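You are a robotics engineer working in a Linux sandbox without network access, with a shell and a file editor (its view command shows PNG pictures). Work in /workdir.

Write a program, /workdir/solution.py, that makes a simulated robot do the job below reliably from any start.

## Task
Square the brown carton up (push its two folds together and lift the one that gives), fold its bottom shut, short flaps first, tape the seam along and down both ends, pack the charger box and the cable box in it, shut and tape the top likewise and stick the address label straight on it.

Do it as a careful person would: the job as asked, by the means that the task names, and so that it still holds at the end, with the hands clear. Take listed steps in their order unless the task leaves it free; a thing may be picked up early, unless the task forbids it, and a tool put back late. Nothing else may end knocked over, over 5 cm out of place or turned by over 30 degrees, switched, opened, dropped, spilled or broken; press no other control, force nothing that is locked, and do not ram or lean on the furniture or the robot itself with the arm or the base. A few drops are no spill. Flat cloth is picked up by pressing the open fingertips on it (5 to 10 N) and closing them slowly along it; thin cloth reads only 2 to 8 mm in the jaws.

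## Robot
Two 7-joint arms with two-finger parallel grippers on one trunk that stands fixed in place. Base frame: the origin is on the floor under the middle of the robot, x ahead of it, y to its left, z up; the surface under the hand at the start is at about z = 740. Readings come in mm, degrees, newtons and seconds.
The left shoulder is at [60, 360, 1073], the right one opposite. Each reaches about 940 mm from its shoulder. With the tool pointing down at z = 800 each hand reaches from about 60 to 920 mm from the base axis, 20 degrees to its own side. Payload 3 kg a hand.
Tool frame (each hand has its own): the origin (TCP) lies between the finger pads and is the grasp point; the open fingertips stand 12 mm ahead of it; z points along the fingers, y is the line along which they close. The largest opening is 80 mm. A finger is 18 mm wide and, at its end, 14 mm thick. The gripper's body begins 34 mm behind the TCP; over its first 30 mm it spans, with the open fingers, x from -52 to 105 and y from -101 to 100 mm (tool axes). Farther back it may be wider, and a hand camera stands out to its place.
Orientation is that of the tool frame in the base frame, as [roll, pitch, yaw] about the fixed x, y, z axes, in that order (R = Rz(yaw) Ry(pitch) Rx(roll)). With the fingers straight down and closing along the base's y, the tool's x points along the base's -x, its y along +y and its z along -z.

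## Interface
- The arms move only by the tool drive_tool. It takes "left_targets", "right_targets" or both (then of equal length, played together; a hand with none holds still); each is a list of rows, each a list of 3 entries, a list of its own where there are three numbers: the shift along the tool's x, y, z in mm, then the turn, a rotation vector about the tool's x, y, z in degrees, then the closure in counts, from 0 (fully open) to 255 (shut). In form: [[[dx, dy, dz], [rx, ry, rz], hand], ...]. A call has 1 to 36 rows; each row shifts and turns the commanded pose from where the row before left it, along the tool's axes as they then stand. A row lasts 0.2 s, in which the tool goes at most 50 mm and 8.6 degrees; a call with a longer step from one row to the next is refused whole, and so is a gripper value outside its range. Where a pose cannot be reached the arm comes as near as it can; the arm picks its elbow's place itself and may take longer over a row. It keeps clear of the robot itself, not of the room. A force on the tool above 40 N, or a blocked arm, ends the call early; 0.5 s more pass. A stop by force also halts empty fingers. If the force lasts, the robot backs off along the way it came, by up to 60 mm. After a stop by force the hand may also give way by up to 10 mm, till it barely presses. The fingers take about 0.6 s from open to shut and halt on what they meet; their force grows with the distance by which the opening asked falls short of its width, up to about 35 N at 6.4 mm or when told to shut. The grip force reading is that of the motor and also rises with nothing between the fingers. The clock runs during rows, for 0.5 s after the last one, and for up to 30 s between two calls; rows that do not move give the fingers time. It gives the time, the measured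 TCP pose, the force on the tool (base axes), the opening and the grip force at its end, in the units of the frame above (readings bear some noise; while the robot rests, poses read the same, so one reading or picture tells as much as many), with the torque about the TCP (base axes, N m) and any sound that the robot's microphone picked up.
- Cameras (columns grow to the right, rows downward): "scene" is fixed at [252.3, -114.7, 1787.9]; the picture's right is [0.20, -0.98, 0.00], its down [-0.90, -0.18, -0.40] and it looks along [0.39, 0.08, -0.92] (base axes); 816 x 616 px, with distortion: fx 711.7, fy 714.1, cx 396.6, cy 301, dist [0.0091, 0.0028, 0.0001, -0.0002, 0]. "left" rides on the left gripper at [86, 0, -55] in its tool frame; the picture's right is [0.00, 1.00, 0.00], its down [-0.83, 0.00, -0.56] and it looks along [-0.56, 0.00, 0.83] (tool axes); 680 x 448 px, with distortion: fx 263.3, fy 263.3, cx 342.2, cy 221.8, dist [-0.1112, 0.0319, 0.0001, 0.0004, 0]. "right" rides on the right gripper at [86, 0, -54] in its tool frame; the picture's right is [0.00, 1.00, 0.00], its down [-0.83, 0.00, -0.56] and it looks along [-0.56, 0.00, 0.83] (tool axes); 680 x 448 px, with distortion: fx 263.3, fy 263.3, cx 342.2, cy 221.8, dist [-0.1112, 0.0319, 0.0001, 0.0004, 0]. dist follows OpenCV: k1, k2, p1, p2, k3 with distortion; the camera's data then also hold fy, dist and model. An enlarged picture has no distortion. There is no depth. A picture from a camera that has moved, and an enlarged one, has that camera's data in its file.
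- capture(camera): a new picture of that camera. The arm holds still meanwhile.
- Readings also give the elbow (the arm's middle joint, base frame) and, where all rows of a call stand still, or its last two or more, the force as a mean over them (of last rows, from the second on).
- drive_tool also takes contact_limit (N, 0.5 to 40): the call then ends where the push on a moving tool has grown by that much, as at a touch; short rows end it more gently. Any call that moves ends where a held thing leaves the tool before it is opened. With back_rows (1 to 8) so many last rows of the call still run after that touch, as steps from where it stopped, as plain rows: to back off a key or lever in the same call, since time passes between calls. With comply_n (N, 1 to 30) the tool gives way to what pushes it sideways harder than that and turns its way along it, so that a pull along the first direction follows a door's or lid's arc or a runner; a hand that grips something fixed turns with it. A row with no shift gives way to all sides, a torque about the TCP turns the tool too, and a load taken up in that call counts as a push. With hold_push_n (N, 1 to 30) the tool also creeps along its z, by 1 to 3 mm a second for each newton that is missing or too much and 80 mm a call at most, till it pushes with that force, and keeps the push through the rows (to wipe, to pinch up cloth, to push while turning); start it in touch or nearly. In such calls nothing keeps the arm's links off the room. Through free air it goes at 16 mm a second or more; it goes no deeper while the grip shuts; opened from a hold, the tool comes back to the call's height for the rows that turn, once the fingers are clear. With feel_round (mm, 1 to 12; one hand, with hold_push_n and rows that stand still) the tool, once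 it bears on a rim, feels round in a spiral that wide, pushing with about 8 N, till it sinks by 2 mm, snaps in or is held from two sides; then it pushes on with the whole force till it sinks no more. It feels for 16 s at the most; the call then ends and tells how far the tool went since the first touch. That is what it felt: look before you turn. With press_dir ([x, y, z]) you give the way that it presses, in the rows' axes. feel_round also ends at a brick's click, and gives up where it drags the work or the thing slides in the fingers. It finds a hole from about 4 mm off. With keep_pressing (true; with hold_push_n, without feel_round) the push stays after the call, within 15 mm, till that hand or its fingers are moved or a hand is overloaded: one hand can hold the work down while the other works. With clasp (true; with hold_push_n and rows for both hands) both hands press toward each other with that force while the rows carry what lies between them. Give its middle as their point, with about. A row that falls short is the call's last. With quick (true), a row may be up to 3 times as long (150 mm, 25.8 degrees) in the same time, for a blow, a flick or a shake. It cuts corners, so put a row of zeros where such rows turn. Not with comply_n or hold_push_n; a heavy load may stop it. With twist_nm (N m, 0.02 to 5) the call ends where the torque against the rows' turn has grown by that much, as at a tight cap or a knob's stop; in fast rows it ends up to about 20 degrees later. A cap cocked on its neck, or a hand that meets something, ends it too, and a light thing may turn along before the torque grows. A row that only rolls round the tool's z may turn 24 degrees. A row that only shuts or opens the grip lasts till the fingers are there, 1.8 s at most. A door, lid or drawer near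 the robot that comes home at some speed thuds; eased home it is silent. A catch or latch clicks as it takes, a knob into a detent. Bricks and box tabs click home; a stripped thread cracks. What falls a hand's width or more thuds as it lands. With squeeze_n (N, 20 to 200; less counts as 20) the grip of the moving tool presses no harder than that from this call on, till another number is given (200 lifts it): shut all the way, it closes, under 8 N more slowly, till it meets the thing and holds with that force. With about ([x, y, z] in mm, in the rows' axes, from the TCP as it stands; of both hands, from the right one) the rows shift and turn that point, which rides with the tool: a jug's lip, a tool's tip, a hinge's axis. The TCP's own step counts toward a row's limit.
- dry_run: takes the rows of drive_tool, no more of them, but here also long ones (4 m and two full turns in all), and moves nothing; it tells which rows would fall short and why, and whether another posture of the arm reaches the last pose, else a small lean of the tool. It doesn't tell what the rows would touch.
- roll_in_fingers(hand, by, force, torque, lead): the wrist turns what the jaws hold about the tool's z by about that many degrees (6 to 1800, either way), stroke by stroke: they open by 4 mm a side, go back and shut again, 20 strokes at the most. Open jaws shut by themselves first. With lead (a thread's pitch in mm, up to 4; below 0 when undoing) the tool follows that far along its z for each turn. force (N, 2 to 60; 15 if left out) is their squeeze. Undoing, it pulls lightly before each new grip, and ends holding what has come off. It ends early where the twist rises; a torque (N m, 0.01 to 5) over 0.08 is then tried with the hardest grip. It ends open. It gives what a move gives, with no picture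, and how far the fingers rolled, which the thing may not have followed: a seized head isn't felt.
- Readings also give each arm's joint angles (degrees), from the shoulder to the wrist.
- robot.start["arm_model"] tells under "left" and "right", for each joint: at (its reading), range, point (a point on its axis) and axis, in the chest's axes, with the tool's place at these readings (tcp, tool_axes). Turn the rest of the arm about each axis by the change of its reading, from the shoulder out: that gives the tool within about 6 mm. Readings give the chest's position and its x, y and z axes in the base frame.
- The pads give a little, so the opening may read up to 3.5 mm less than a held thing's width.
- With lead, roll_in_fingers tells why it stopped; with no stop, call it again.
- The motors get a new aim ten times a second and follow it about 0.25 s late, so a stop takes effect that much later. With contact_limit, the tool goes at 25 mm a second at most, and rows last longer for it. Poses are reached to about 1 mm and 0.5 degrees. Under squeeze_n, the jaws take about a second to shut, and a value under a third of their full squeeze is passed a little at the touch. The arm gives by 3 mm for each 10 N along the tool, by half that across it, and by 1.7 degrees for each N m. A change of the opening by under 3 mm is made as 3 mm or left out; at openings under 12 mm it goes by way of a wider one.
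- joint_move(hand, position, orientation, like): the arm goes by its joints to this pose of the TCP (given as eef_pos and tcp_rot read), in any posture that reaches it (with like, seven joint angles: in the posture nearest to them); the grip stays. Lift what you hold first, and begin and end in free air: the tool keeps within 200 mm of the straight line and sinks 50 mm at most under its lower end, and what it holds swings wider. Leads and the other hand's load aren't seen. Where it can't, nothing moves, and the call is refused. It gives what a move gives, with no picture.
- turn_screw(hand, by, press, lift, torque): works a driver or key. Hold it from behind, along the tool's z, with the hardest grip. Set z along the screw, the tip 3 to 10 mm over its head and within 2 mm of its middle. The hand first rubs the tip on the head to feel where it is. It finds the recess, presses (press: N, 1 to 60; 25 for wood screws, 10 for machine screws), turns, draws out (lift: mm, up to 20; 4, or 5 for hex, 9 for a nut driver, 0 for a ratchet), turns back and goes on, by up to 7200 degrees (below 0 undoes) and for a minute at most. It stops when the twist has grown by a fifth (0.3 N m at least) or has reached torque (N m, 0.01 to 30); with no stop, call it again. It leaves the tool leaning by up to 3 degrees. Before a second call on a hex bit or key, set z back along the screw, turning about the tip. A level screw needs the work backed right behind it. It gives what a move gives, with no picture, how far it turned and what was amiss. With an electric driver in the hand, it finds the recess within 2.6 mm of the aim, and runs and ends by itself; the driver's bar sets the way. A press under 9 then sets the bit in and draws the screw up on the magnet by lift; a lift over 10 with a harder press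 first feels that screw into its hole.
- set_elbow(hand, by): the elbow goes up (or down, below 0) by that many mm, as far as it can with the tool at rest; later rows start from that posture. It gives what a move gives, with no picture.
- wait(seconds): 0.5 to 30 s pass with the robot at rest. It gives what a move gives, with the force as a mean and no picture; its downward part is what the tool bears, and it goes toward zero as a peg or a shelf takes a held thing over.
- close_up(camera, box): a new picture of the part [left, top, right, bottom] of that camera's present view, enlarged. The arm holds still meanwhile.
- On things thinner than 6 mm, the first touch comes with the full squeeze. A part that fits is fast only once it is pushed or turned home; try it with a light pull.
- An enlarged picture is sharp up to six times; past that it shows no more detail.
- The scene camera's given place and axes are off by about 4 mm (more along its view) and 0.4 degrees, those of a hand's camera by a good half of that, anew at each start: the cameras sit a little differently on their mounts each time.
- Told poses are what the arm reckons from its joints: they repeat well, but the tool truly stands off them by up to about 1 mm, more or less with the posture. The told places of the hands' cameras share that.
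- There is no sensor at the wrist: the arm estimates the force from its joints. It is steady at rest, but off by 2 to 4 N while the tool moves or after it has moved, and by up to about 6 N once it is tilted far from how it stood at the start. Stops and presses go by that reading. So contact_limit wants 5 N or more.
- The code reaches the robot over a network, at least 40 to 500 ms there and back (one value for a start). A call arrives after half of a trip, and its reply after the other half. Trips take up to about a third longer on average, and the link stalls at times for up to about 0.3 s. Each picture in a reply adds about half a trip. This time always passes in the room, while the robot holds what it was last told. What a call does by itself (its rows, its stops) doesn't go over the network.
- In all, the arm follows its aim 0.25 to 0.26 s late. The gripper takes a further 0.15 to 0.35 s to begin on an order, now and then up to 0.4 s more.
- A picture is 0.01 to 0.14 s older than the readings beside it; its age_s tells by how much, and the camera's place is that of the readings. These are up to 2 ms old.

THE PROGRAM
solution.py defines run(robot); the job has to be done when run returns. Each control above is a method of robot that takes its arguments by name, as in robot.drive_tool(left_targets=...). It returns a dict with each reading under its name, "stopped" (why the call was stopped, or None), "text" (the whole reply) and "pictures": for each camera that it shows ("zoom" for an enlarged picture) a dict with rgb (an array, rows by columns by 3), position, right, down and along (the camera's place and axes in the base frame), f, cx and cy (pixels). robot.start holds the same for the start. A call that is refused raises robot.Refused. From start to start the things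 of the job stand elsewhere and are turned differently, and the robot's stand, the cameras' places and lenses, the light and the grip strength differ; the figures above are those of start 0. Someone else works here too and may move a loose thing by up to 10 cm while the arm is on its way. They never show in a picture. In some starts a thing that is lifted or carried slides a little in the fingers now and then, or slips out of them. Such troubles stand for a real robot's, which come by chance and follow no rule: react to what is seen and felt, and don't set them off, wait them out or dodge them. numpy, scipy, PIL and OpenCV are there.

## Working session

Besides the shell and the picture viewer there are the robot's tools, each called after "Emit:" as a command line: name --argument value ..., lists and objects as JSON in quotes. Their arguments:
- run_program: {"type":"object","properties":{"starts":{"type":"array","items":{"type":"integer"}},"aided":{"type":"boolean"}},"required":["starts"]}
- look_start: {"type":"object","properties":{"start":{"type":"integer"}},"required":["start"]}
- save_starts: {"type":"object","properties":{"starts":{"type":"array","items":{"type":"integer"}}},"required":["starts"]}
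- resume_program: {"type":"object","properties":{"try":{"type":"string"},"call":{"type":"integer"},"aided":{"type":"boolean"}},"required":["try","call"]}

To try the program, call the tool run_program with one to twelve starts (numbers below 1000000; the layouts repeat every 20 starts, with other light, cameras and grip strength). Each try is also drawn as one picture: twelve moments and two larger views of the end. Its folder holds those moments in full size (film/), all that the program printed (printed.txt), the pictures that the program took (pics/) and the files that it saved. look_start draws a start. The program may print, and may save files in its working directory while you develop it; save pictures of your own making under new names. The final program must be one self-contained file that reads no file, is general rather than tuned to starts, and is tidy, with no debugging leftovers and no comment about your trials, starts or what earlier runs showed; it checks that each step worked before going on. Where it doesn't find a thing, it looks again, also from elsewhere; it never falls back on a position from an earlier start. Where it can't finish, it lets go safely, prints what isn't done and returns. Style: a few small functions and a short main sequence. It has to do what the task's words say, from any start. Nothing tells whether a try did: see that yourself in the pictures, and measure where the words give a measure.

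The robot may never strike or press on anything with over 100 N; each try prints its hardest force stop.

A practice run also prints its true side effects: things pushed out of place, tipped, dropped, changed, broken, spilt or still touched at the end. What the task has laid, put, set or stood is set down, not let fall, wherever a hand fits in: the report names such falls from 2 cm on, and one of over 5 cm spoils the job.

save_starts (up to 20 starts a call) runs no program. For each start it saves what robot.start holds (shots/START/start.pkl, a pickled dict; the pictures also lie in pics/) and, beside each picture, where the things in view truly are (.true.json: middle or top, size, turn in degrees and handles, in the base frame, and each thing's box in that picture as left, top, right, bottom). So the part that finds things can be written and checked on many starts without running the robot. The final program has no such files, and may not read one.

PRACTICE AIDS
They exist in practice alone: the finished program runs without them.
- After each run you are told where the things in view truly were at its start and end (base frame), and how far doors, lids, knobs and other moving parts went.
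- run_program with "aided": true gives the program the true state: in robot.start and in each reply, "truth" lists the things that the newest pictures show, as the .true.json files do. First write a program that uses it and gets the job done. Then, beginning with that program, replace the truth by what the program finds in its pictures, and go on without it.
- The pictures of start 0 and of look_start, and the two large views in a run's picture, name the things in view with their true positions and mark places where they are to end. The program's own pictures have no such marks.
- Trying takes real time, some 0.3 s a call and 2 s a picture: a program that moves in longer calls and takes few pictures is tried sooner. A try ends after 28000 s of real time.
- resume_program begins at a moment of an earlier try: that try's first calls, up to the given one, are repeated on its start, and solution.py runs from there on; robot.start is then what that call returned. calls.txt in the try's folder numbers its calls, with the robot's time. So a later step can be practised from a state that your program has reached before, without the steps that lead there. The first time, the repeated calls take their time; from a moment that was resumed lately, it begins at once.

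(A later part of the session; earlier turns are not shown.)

```bash
cd /workdir/dev; ls; wc -l p/*.py
```

```text
aik.py
build.sh
col.py
e1.py
e2.py
e3.py
e4.py
e4_flaps.py
e4_tape.py
e5.py
e_056.py
e_056b.py
e_056c.py
e_057.py
e_057b.py
e_057c.py
e_057d.py
ed.py
geo.py
gfit.py
kin.py
lay.py
lg.sh
lib.py
lib0.py
looks.py
mk.py
mock.py
mont.py
p
p_bak_054
p_bak_055
p_bak_057
p_bak_059
p_bak_060
res.sh
sq.py
st.py
t1.py
t10.py
t11.py
t12.py
t13.py
t14.py
t15.py
t16.py
t17.py
t18.py
t19.py
t2.py
t3.py
t4.py
t5.py
t6.py
t7.py
t8.py
t9.py
t9.txt
tops.py
vshow.py
vtest.py
  281 p/1_base.py
  295 p/2_see.py
   58 p/2_truth.py
  652 p/3_steps.py
   47 p/4_main.py
   83 p/5_dev.py
    0 p/6_peek.py
   83 p/7_all.py
   50 p/x1.py
   50 p/x1_keep.py
   20 p/x2.py
   42 p/x3.py
   26 p/x4.py
 1687 total
```

```bash
cd /workdir/dev; cat p/1_base.py
```

```text
"""Squares up, tapes, packs, shuts and labels the brown carton.

Lengths are in mm, angles in degrees, forces in N, all in the base frame.
A pose is a pair (position of the TCP, rotation matrix of the tool).
"""
import itertools
from contextlib import suppress

import cv2
import numpy as np
from scipy.optimize import minimize
from scipy.spatial.transform import Rotation

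X, Y, Z = np.eye(3)
HANDS = {'left': 1, 'right': -1}
TABLE = 740.0
DOWN = np.diag([-1.0, 1.0, -1.0])
HOME = {'left': np.array([430.0, 330.0, 1120.0]), 'right': np.array([430.0, -380.0, 1120.0])}
EASY_POSTURE = [0, -30, 0, 145, 0, 65, 0]

# The carton: half its inner length and width, its card, its flaps, and how far the
# hinges of the long and the short flaps lie from the middle of the walls.
HALF_LENGTH, HALF_WIDTH, CARD, FLAP = 100.0, 70.0, 3.0, 71.0
LONG_HINGE, SHORT_HINGE = 50.5, 47.0
BOTTOM_UP, TOP_UP = LONG_HINGE + FLAP - 0.7, LONG_HINGE + CARD  # height of the walls' middle
BOXES = {'charger': (85.0, 52.0, 36.0), 'cable': (100.0, 48.0, 26.0)}
GUN_GRIP, GUN_NOSE = (-44.0, -16.0, 27.0), (147.0, -61.0, 0.0)  # in the frame of the lying gun
ON_EDGE, ON_END = (90,), (270,)  # the shapes of a gun and of a box that have fallen and stand upright
CAMERA = np.array([86.0, 0.0, -55.0])  # in the tool frame
ROLLER, ROLLER_RADIUS = np.array([-186.0, -35.5, 0.0]), 11.0  # in the tool frame
LABEL_LENGTH, LABEL_WIDTH, LABEL_TAB, FEEDER_HEIGHT = 114.0, 76.0, 37.0, 75.0


class Hitch(Exception):
    """A step did not go as it should."""


class OutOfReach(Hitch):
    """A hand fell well short of its pose."""


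# ---------------------------------------------------------------- geometry

def sin(angle):
    return np.sin(np.radians(angle))


def cos(angle):
    return np.cos(np.radians(angle))


def wrap(angle, period=360):
    return (angle + period / 2) % period - period / 2


def heading(angle):
    return np.array([cos(angle), sin(angle), 0.0])


def spin(axis, angle):
    return Rotation.from_rotvec(np.asarray(axis) * angle, degrees=True).as_matrix()


def turn_between(start, end):
    return Rotation.from_matrix(start.T @ end).as_rotvec(degrees=True)


def tool_pose(point, fingers, camera, at=(0, 0, 0)):
    """The pose with the tool's z and x along the given ways and its point `at` on `point`."""
    side = np.cross(fingers, camera)
    side /= np.linalg.norm(side)
    axes = np.column_stack([np.cross(side, fingers), side, fingers])
    return point - axes @ at, axes


def shifted(pose, by):
    return pose[0] + by, pose[1]


def reach(hand, point):
    """How far a point lies from a shoulder, seen from above."""
    return np.hypot(point[0] - 60, point[1] - 360 * HANDS[hand])


def lean_and_roll(hand, axes):
    """Splits a tool's turn from DOWN into a lean and a roll (camera inward is positive)."""
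    across = np.cross(-Z, axes[:, 2])
    size = np.linalg.norm(across)
    lean = across / max(size, 1e-9) * np.degrees(np.arctan2(size, -axes[2, 2]))
    camera = spin(lean, -1) @ axes[:, 0]
    return lean, np.degrees(np.arctan2(-HANDS[hand] * camera[1], -camera[0]))


class Place:
    """Where a thing stands on the table: u is its long way, v points to the left of that.

    `shape` holds angles: a tube's corner, an open carton's long and short flaps, or how far
    a small thing has tipped over about its long way.
    """

    def __init__(self, x, y, yaw, *shape):
        self.x, self.y, self.yaw, self.shape = x, y, yaw, shape
        self.u, self.v = heading(yaw), heading(yaw + 90)

    def at(self, along=0.0, across=0.0, up=0.0):
        return np.array([self.x, self.y, TABLE + up]) + along * self.u + across * self.v

    def distance(self, other):
        return np.hypot(self.x - other.x, self.y - other.y)

    def is_at(self, other, mm, degrees):
        return self.distance(other) < mm and abs(wrap(self.yaw - other.yaw)) < degrees

    def tipped(self):
        return self.shape[0] > 0

    def shaped(self, *shape):
        return Place(self.x, self.y, self.yaw, *shape)

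    def moved(self, by):
        return Place(self.x + by[0], self.y + by[1], self.yaw, *self.shape)

    def turned(self, by):
        return Place(self.x, self.y, self.yaw + by, *self.shape)

    def facing(self, yaw):
        """The same place of a thing with like ends, with u the way that is nearer to yaw."""
        return self.turned(yaw - self.yaw + wrap(self.yaw - yaw, 180))


# Where the work is done: in easy reach of both arms, in front of the things at the back.
FLAT_STATION = Place(468, -110, -103)
FLAP_STATION = Place(505, -40, 80)
TAPE_STATION = Place(522, -30, -8)
LABEL_STATION = Place(490, -130, 0)
SIDING = Place(490, 90, -8)
GUN_STATION = Place(545, -410, 0, 0)
PARKING = (Place(425, 245, 180, 0), Place(550, 245, 180, 0))
CLEAR_OF_FEEDER = -38 * X  # the left hand sticks out toward the label feeder as it turns the carton
HOLD = -55.0  # where along the seam the left hand holds the flaps down
ASIDE = 22.0  # how far to the side of the seam the label's middle goes


# ---------------------------------------------------------------- arms

class Arms:
    """Drives both hands along poses and keeps the last readings."""

    def __init__(self, robot):
        self.robot, self.reply, self.heard = robot, robot.start, ''
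        self.aim = {hand: self.pose(hand) for hand in HANDS}
        self.gap = {hand: 80.0 for hand in HANDS}
        self.camera_offset = {hand: np.zeros(3) for hand in HANDS}
        self.table_tone = {}  # for each hand's camera
        self.put_back = {}  # for each hand: how to set down what it took last

    def pose(self, hand):
        axes = Rotation.from_euler('xyz', self.reply[hand + '_tcp_rot'], degrees=True)
        return np.array(self.reply[hand + '_eef_pos']), axes.as_matrix()

    def opening(self, hand):
        return self.reply[hand + '_opening']

    def lift(self, hand):
        """The upward force on a hand."""
        return self.reply[hand + '_force'][2]

    def holds(self, hand):
        return self.gap[hand] == 0 and self.opening(hand) > 12

    def move(self, left=None, right=None, step=45.0, turn=8.0, rest=0, gap=None, **options):
        """Goes through a pose or a list of poses for each hand named, the hands in step."""
        paths = {hand: [self.aim[hand]] + (path if isinstance(path, list) else [path])
                 for hand, path in zip(HANDS, (left, right)) if path}
        rows = {hand: [] for hand in paths}
        for leg in range(1, max(map(len, paths.values()))):
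            ends = {hand: (path + path[-1:] * leg)[leg - 1:leg + 1] for hand, path in paths.items()}
            count = int(np.ceil(max(max(np.linalg.norm(b[0] - a[0]) / step,
                                        np.linalg.norm(turn_between(a[1], b[1])) / turn, 0.5)
                                    for a, b in ends.values())))
            for hand, (a, b) in ends.items():
                rows[hand] += [(a[0] + (b[0] - a[0]) * part, a[1] @ spin(turn_between(a[1], b[1]), part))
                               for part in np.arange(1, count + 1) / count]
        for hand in rows:
            rows[hand] += rows[hand][-1:] * rest
            self.gap[hand] = self.gap[hand] if gap is None else gap
        for first in range(0, len(rows[hand]), 36):
            self.drive({hand: poses[first:first + 36] for hand, poses in rows.items()}, dict(options))

    def drive(self, rows, order):
        """One call of drive_tool."""
        for hand, poses in rows.items():
            closure = int(round(255 * (1 - self.gap[hand] / 80)))
            order[hand + '_targets'] = [
                [(a[1].T @ (b[0] - a[0])).tolist(), turn_between(a[1], b[1]).tolist(), closure]
                for a, b in zip([self.aim[hand]] + poses, poses)]
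        self.reply = self.robot.drive_tool(**order)
        self.aim.update({hand: poses[-1] for hand, poses in rows.items()})
        lines = self.reply['text'].split('\n')
        self.heard += ' '.join(line for line in lines if line.startswith('heard'))
        if self.reply['stopped']:
            self.aim = {hand: self.pose(hand) for hand in HANDS}
            raise Hitch(self.reply['stopped'])
        for hand in rows:
            if any(line.startswith(hand) and 'short by' in line for line in lines):
                wanted, self.aim[hand] = self.aim[hand], self.pose(hand)
                if (np.linalg.norm(wanted[0] - self.aim[hand][0]) > 12
                        or np.linalg.norm(turn_between(wanted[1], self.aim[hand][1])) > 10):
                    raise OutOfReach(f'the {hand} hand cannot reach')

    def fly(self, gap=None, step=45.0, **goals):
        """Goes through free air, each wrist rolling the way round that its joint allows."""
        ends, count = {}, 1
        for hand, (point, axes) in goals.items():
            lean, roll = lean_and_roll(hand, self.aim[hand][1])
            joint = self.reply[hand + '_joint angles'][6]
            start = np.r_[self.aim[hand][0], lean, joint + wrap(roll - joint)]
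            lean, roll = lean_and_roll(hand, axes)
            way = np.r_[point, lean, wrap(roll + 55) - 55] - start
            ends[hand] = start, way
            count = max(count, np.linalg.norm(way[:3]) / step, np.linalg.norm(way[3:]) / 7.9)
        parts = np.linspace(0, 1, int(np.ceil(count)) + 1)[1:, None]
        self.move(gap=gap, **{
            hand: [(s[:3], spin(s[3:6], 1) @ spin(Z, HANDS[hand] * s[6]) @ DOWN) for s in start + parts * way]
            for hand, (start, way) in ends.items()})

    def both(self, pairs, **how):
        """Moves through a list of (left pose, right pose)."""
        self.move(left=[pair[0] for pair in pairs], right=[pair[1] for pair in pairs], **how)

    def jaws(self, hand, gap, **options):
        self.move(gap=gap, rest=4, **{hand: self.aim[hand]}, **options)

    def lower(self, hand, pose, slowly=45.0):
        """Comes down on a pose, the last part by feel. Tells how far above it the hand met something."""
        self.move(step=30, rest=1, **{hand: shifted(pose, slowly * Z)})
        try:
            self.move(contact_limit=10, step=5, **{hand: pose})
        except Hitch as stop:
            if 'as was asked' not in str(stop):
                raise
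            self.aim[hand] = shifted(pose, (self.aim[hand][0][2] - pose[0][2]) * Z)
        return self.aim[hand][0][2] - pose[0][2]

    def home(self, *hands):
        """Draws the hands back, and resets an arm that is off its aim or whose joints have crept."""
        self.fly(**{hand: (HOME[hand], DOWN) for hand in hands or HANDS})
        for hand in hands or HANDS:
            if (np.abs(np.subtract(self.reply[hand + '_joint angles'], EASY_POSTURE)).max() > 50
                    or np.linalg.norm(self.pose(hand)[0] - HOME[hand]) > 2.5):
                self.reply = self.robot.joint_move(hand=hand, position=HOME[hand].tolist(),
                                                   orientation=[180, 0, 180], like=EASY_POSTURE)
                self.aim[hand] = HOME[hand], DOWN

    def withdraw(self):
        """Backs the hands off whatever they touch, sets down what they hold and draws them back."""
        self.reply = self.robot.wait(seconds=1)
        for hand in sorted(HANDS, key=lambda name: -self.aim[name][0][2]):
            for action in (self.back_off, self.set_down, self.let_go, self.home):
                with suppress(Hitch, self.robot.Refused):
                    action(hand)

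    def back_off(self, hand):
        point, axes = self.aim[hand]
        if self.opening(hand) < 12:
            self.jaws(hand, 20)
        point = point + 10 * Z - (25 * axes[:, 2] if axes[2, 2] > -0.45 else 0)
        self.move(step=20, **{hand: [(point, axes), (np.maximum(point, [0, -np.inf, TABLE + 280]), axes)]})

    def set_down(self, hand):
        if self.holds(hand):
            self.put_back[hand]()

    def let_go(self, hand):
        """What could not be put back is lowered where it is, till it touches something."""
        if self.holds(hand):
            point, axes = self.aim[hand]
            while point[2] > TABLE + 25 and self.lower(hand, (point := point - 20 * Z, axes), 20) < 1:
                pass
            self.jaws(hand, 80)
            self.back_off(hand)
```

```bash
cd /workdir/dev; cat p/2_see.py
```

```text
# ---------------------------------------------------------------- seeing

FINGER_ROW = 282  # below this row a hand's camera sees its own fingers
# For each kind of thing: its colour, the height to aim at, the distance and slant to look from.
KINDS = {'flat': ('card', 8, 470, 19), 'tube': ('card', 90, 470, 36), 'open': ('card', 50, 440, 19),
         'shut': ('card', 40, 400, 19), 'gun': ('red', 40, 370, 19), 'label': ('white', 75, 240, 19),
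         'charger': ('blue', 25, 280, 19), 'cable': ('orange', 20, 280, 19)}
SHAPES = {'tube': [(90,), (50,), (10,)], 'gun': [(0,), (180,)],
          **dict.fromkeys(BOXES, [(0,), (90,), ON_END])}


def block(along, across, up):
    return np.array(list(itertools.product(along, across, up)), float)


def box_size(name, box):
    length, width, height = BOXES[name]
    if box.shape == ON_END:
        return height, width, length
    return (length, height, width) if box.tipped() else (length, width, height)


def outline(kind, place, middle):
    """The convex parts of a thing, each as its corners (along, across, up)."""
    length, width, span, shape = HALF_LENGTH + CARD, HALF_WIDTH + CARD, LONG_HINGE + FLAP, place.shape
    if kind == 'flat':
        return [block((-170, 170), (-span + 1, span - 1), (0, 8))]
    if kind == 'tube':
        base = block((-length, length), (-span + 1, span - 1), [0])
        return [np.r_[base, base + [2 * HALF_WIDTH * cos(shape[0]), 0, 2 * width * sin(shape[0])]]]
    if kind == 'shut':
        return [block((-length, length), (-width, width), (0, middle + TOP_UP))]
    if kind == 'open':
        parts = [block((-length, length), (-width, width), (0, middle + SHORT_HINGE))]
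        for angle, out, half, side, up in ((shape[0], Y, HALF_WIDTH, X * (HALF_LENGTH - CARD), LONG_HINGE),
                                           (shape[1], X, HALF_LENGTH, Y * (HALF_WIDTH - CARD), SHORT_HINGE)):
            parts += [np.array([on_flap(way * half + (middle + up) * Z + end * side, way, angle, radius, off)
                                for end, radius, off in block((-1, 1), (0, FLAP), (0, CARD))])
                      for way in (out, -out)]
        return parts
    if kind == 'gun':
        ring = np.array([heading(angle) for angle in range(0, 360, 12)])
        handle = ring[:, [2, 0, 1]] * [0, 11.3, 18] + [0, -16, 29]
        hub = 35.5 * ring + [36, 8.5, 53]
        if place.tipped():  # mirrored, and half hidden by the side plate
            return [part * [1, -1, 1] for part in (np.r_[handle - [149, 0, 5], handle - 39 * X], hub[hub[:, 1] > 22])]
        return [np.r_[handle - 152 * X, handle - 26 * X], hub]
    if kind == 'label':
        return [block((-LABEL_LENGTH / 2, LABEL_LENGTH / 2), (-LABEL_WIDTH / 2, LABEL_WIDTH / 2),
                      [middle + FEEDER_HEIGHT])]
    length, width, height = box_size(kind, place)
    return [block((-length / 2, length / 2), (-width / 2, width / 2), (middle, middle + height))]


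class View:
    """A picture from a hand's camera, freed of distortion, with its colours told from the table's.

    Unless the table's tone is given, it is taken from the picture, and the part with the fingers is left out.
    """

    def __init__(self, picture, offset=0.0, tone=None):
        self.lens = np.array([[picture['f'], 0, picture['cx']], [0, picture['fy'], picture['cy']], [0, 0, 1]])
        self.eye = picture['position'] + offset
        self.axes = np.column_stack([picture['right'], picture['down'], picture['along']])
        rgb = cv2.undistort(picture['rgb'], self.lens, picture['dist'])[:None if tone else FINGER_ROW]
        r, g, b = cv2.split(np.log(cv2.GaussianBlur(rgb.astype(np.float32), (0, 0), 0.7) + 4))
        table = b - r >= min(0.2, np.percentile(b - r, 90))
        self.tone = tone or [np.median(part[table]) for part in (r - g, b - g, g)]
        red, blue, light = (part - level for part, level in zip((r - g, b - g, g), self.tone))
        self.light, self.red = light, red
        self.masks = {'table': np.hypot(red, blue) < 0.13,
                      'card': (blue < -0.42) & (red < 0.76),
                      'red': (red > 0.62) & (red + 0.8 * blue > 0.42),
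                      'orange': (red > 0.6) & (red + 0.8 * blue < 0.42),
                      'blue': blue - red > 0.3,
                      'white': (light > 0.05) & (blue < -0.08) & (blue > -0.4)}

    def pixels(self, points):
        seen = (points - self.eye) @ self.axes @ self.lens.T
        return seen[..., :2] / np.maximum(seen[..., 2:], 1)

    def point(self, pixel, up):
        ray = self.axes @ np.linalg.solve(self.lens, [*pixel, 1])
        return self.eye + ray * (TABLE + up - self.eye[2]) / ray[2]

    def draw(self, place, parts):
        canvas = np.zeros(self.light.shape, np.uint8)
        for part in parts:
            corners = self.pixels(place.at() + part @ np.array([place.u, place.v, Z]))
            hull = cv2.convexHull(np.round(16 * corners).astype(np.int32))
            cv2.fillConvexPoly(canvas, hull, 255, cv2.LINE_AA, 4)
        return canvas

    def sample(self, image, points):
        spots = self.pixels(points).astype(np.float32)
        return cv2.remap(image, spots, None, cv2.INTER_LINEAR, borderMode=cv2.BORDER_REPLICATE)

    def blobs(self, colour, join=True):
        """The largest patches of a colour, their holes filled; the gun's two red ones are joined."""
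        mask = self.masks[colour].astype(np.uint8)
        solid = cv2.morphologyEx(mask, cv2.MORPH_OPEN, np.ones((3, 3)))
        if colour in ('blue', 'orange'):
            solid = mask & cv2.dilate(solid, np.ones((11, 11)))
        if colour == 'card':
            solid = cv2.dilate(solid, cv2.getStructuringElement(cv2.MORPH_CROSS, (3, 3)))
        mask = cv2.morphologyEx(solid, cv2.MORPH_CLOSE, np.ones((5, 5)))
        contours = cv2.findContours(mask, cv2.RETR_EXTERNAL, cv2.CHAIN_APPROX_SIMPLE)[0]
        contours = sorted((c for c in contours if cv2.contourArea(c) > 150), key=cv2.contourArea, reverse=True)[:6]
        if colour in ('blue', 'orange', 'white'):
            contours = [cv2.convexHull(contour) for contour in contours]
        blobs = [cv2.drawContours(np.zeros_like(mask), [contour], -1, 255, cv2.FILLED) for contour in contours]
        return [blobs[0] | blobs[1]] if colour == 'red' and join and len(blobs) > 1 else blobs

    def centre(self, patch, up):
        sums = cv2.moments(patch)
        return self.point(np.array([sums['m10'], sums['m01']]) / max(sums['m00'], 1), up)[:2]

    def support(self, kind, place, middle):
        """How many more pixels within the thing's outline at this place have its colour than the table's."""
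        drawn = self.draw(place, outline(kind, place, middle)) > 127
        return self.masks[KINDS[kind][0]][drawn].sum() - self.masks['table'][drawn].sum()

    def has_inside(self, name, box, carton, floor):
        """Whether a good part of a box shows within the walls of the open carton."""
        length, width, height = box_size(name, box)
        inside, lid = (self.draw(carton, [block((-a, a), (-b, b), [floor + height])]) > 127
                       for a, b in ((HALF_LENGTH, HALF_WIDTH), (width / 2, length / 2)))
        return any((inside & (blob > 0)).sum() > 0.6 * lid.sum() for blob in self.blobs(KINDS[name][0]))

    def find(self, kind, guess=Place(0, 0, 0), middle=0.0):
        """The place where the thing's outline best covers a patch of its colour, or None."""
        colour, up = KINDS[kind][:2]
        period = 360 if kind == 'gun' else 180

        def drawn(numbers):
            return self.draw(Place(*numbers), outline(kind, Place(*numbers), middle))

        def misfit(numbers, blob):
            difference = cv2.blur(cv2.subtract(drawn(numbers), blob, dtype=cv2.CV_32F), (7, 7))
            return cv2.norm(difference, cv2.NORM_L2SQR) / cv2.norm(blob, cv2.NORM_L2SQR)

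        def centred(spot, *angles):
            numbers = np.r_[spot, angles]
            for _ in range(3):
                numbers[:2] += np.clip(spot - self.centre(drawn(numbers), up + middle), -80, 80)
            return numbers

        def refined(numbers, blob, sizes):
            free, fixed = np.split(numbers, [5 if colour == 'card' else 3])
            for size in sizes:
                free = minimize(lambda trial: misfit(np.r_[trial, fixed], blob), free, method='Nelder-Mead', options={
                    'initial_simplex': free + size * np.eye(len(free) + 1, len(free)),
                    'xatol': size / 20, 'fatol': 1, 'maxfev': 200}).x
            return misfit(np.r_[free, fixed], blob), (*free, *fixed)

        fits, blobs = [], self.blobs(colour)
        if colour in ('white', 'orange'):  # a piece of floor or tape may look right where the picture cuts it
            blobs = [blob for blob in blobs if blob.sum() == blob[1:-1, 1:-1].sum()]
        for blob, shape in itertools.product(blobs, SHAPES.get(kind, [guess.shape])):
            spot = self.centre(blob, up + middle)
            starts = [centred(spot, guess.yaw + wrap(turn, period), *shape) for turn in range(0, period, 12)]
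            costs = [misfit(start, blob) for start in starts]
            fits += [(*refined(starts[i], blob, (20, 6)), blob) for i in {0, np.argmin(costs)} if costs[i] < 1]
        least, numbers, blob = min(fits, key=lambda fit: fit[0], default=(1, (), None))
        if least > 0.3:
            return None
        if colour == 'card':  # the tape roll may adjoin the patch
            blob = blob & cv2.dilate(drawn(numbers), np.ones((19, 19)))
        least, numbers = refined(numbers, blob, (4, 2))
        if least > 0.1:
            return None
        return self.by_slits(Place(*numbers)) if kind == 'flat' else Place(*numbers)

    def gun_on_edge(self):
        """The place of the roll of a gun that does not lie flat, u pointing away from the handle, or None."""
        for handle in [self.centre(blob, 35) for blob in self.blobs('red', join=False)[:1]]:
            for tape in self.blobs('orange'):
                way = self.centre(tape, 95) - handle
                if np.hypot(*way) < 300:
                    way /= np.hypot(*way)
                    back = min((self.point(pixel, 75)[:2] - handle) @ way for pixel in np.argwhere(tape.T)[::5])
                    return Place(*(handle + way * (back + 62)), np.degrees(np.arctan2(way[1], way[0])), *ON_EDGE)
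        return None

    def by_slits(self, flat):
        """Turns the flat carton's u to the fold that gives: the dark slits between the flaps lie off the other way."""
        def light(slit):
            points = block(np.arange(-8, 9) + slit, np.r_[-112:-58:3, 60:114:3], [8]) @ [flat.u, flat.v, Z]
            return self.sample(self.light, (flat.at() + points).reshape(17, -1, 3)).mean(axis=1)

        return Place(flat.x, flat.y, flat.yaw + (0 if np.ptp(light(-30)) > np.ptp(light(30)) else 180))


def view_pose(hand, point, distance, slant=19, side=0):
    """A pose from which the hand's camera sees the point: from the robot, or turned to its own side."""
    lean = max(slant - 19, np.interp(reach(hand, point), [620, 820], [0, 18]))
    ahead = heading(-HANDS[hand] * side)
    eye = point + distance * (Z * cos(lean + 19) - ahead * sin(lean + 19))
    return tool_pose(eye, ahead * sin(lean) - Z * cos(lean), -ahead, CAMERA)


def snap(arms, hand, close=False):
    picture = arms.robot.capture(camera=hand)['pictures'][hand]
    view = View(picture, arms.pose(hand)[1] @ arms.camera_offset[hand], arms.table_tone[hand] if close else None)
    arms.table_tone[hand] = view.tone
    return view


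def look(arms, hand, kind, guess, middle=0.0, farther=0.0, side=0):
    _, up, distance, slant = KINDS[kind]
    with suppress(OutOfReach):
        arms.fly(**{hand: view_pose(hand, guess.at(up=up + middle), distance + farther, slant, side)})
    view = snap(arms, hand)
    return view.find(kind, guess, middle) or (view.gun_on_edge() if kind == 'gun' else None)


def locate(arms, hand, kind, guess, middle=0.0):
    """Finds a thing from close above; if it is not where it was, looks from farther off and from elsewhere."""
    farther = max(540 - KINDS[kind][2], 100)
    wider = [(guess, farther, 0), (guess, farther, 70)]
    wider += [(Place(x, y * HANDS[hand], guess.yaw, *guess.shape), farther, 0)
              for x, y in ((480, 300), (700, 300), (580, 0))]
    for _ in range(6):
        found = look(arms, hand, kind, guess, middle)
        close = found and found.distance(guess) < 45
        while wider and not found:
            spot, farther, side = wider.pop(0)
            found = look(arms, hand, kind, spot, middle, farther, side)
        if not found:
            break
        guess = found
        if close:
            return guess
    raise Hitch(f'nothing of the kind "{kind}" is to be seen')


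def confirm(arms, hands, kind, place, middle=0.0):
    """Makes sure, with the hands at a thing, that no other place nearby agrees better with what they see."""
    views = [snap(arms, hand, close=True) for hand in hands]
    nearby = [place.moved(far * heading(way)) for far in (30, 60, 90) for way in range(0, 360, 30)]
    here, *elsewhere = (sum(view.support(kind, spot, middle) for view in views) for spot in [place] + nearby)
    if here <= 0.9 * max(0, *elsewhere):
        raise Hitch(f'the "{kind}" thing is no longer where it was')


def survey(arms, seen):
    """Finds all five things roughly, with both hands' cameras."""
    found = {}
    for x, left, right in ((640, 110, -400), (740, 220, -300), (520, 30, -480)):
        arms.fly(left=view_pose('left', np.array([x, left, TABLE]), 540),
                 right=view_pose('right', np.array([x, right, TABLE]), 540))
        views = {hand: snap(arms, hand) for hand in HANDS}
        for kind in ('flat', 'gun', 'label', 'charger', 'cable'):
            for hand in ('right', 'left') if kind in ('flat', 'gun') else HANDS:
                found[kind] = found.get(kind) or views[hand].find(kind)
        if all(found.values()):
            seen.update(found, carton=found['flat'], label=found['label'].facing(0))
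            return arms.home('right')
    raise Hitch('not found: ' + ', '.join(kind for kind in found if not found[kind]))


def calibrate(arms, hand, flat):
    """Learns how the camera sits on its mount: its error turns with the hand, the carton stays."""
    places, turns = [], []
    for side in (100, 0):
        places.append(look(arms, hand, 'flat', flat, side=side))
        turns.append(arms.pose(hand)[1][:2, :2])
    if all(places):
        offset = np.linalg.solve(turns[0] - turns[1], (places[1].at() - places[0].at())[:2])
        if np.linalg.norm(offset) < 10:
            arms.camera_offset[hand][:2] += offset


def handle_angle(arms):
    """How far the held gun's handle has swung up toward the camera, judged by how wide it looks."""
    picture = arms.robot.capture(camera='right')['pictures']['right']
    band = picture['rgb'][70:90, int(picture['cx'])::-1].astype(float)  # the half with the table behind it
    half = np.cumprod(band[..., 0] > 1.5 * band[..., 1:].max(axis=2), axis=1).sum(axis=1).mean()
    return np.degrees(np.arctan(0.64 - 0.145 * picture['f'] / max(half, 1)))


def tape_gaps(arms, carton, middle):
    """Looks from both ends, and counts the spots on the seam and the end walls that show no tape."""
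    top, end, gaps = middle + TOP_UP, HALF_LENGTH + CARD, 0
    for way in (-1, 1):
        eye = carton.at(way * (end + 115), 0, top + 170)
        arms.fly(left=tool_pose(eye, -Z, way * X, CAMERA))
        view = snap(arms, 'left')
        spots = [(along, top) for along in range(5, 96, 15)] + [(end, top - down) for down in (16, 24, 32)]
        left, strip, right = view.sample(view.red, np.array(
            [[carton.at(way * along, across, up) for along, up in spots] for across in (48, 0, -48)]))
        gaps += np.sum(strip - (left + right) / 2 < 0.09)
    return gaps
```

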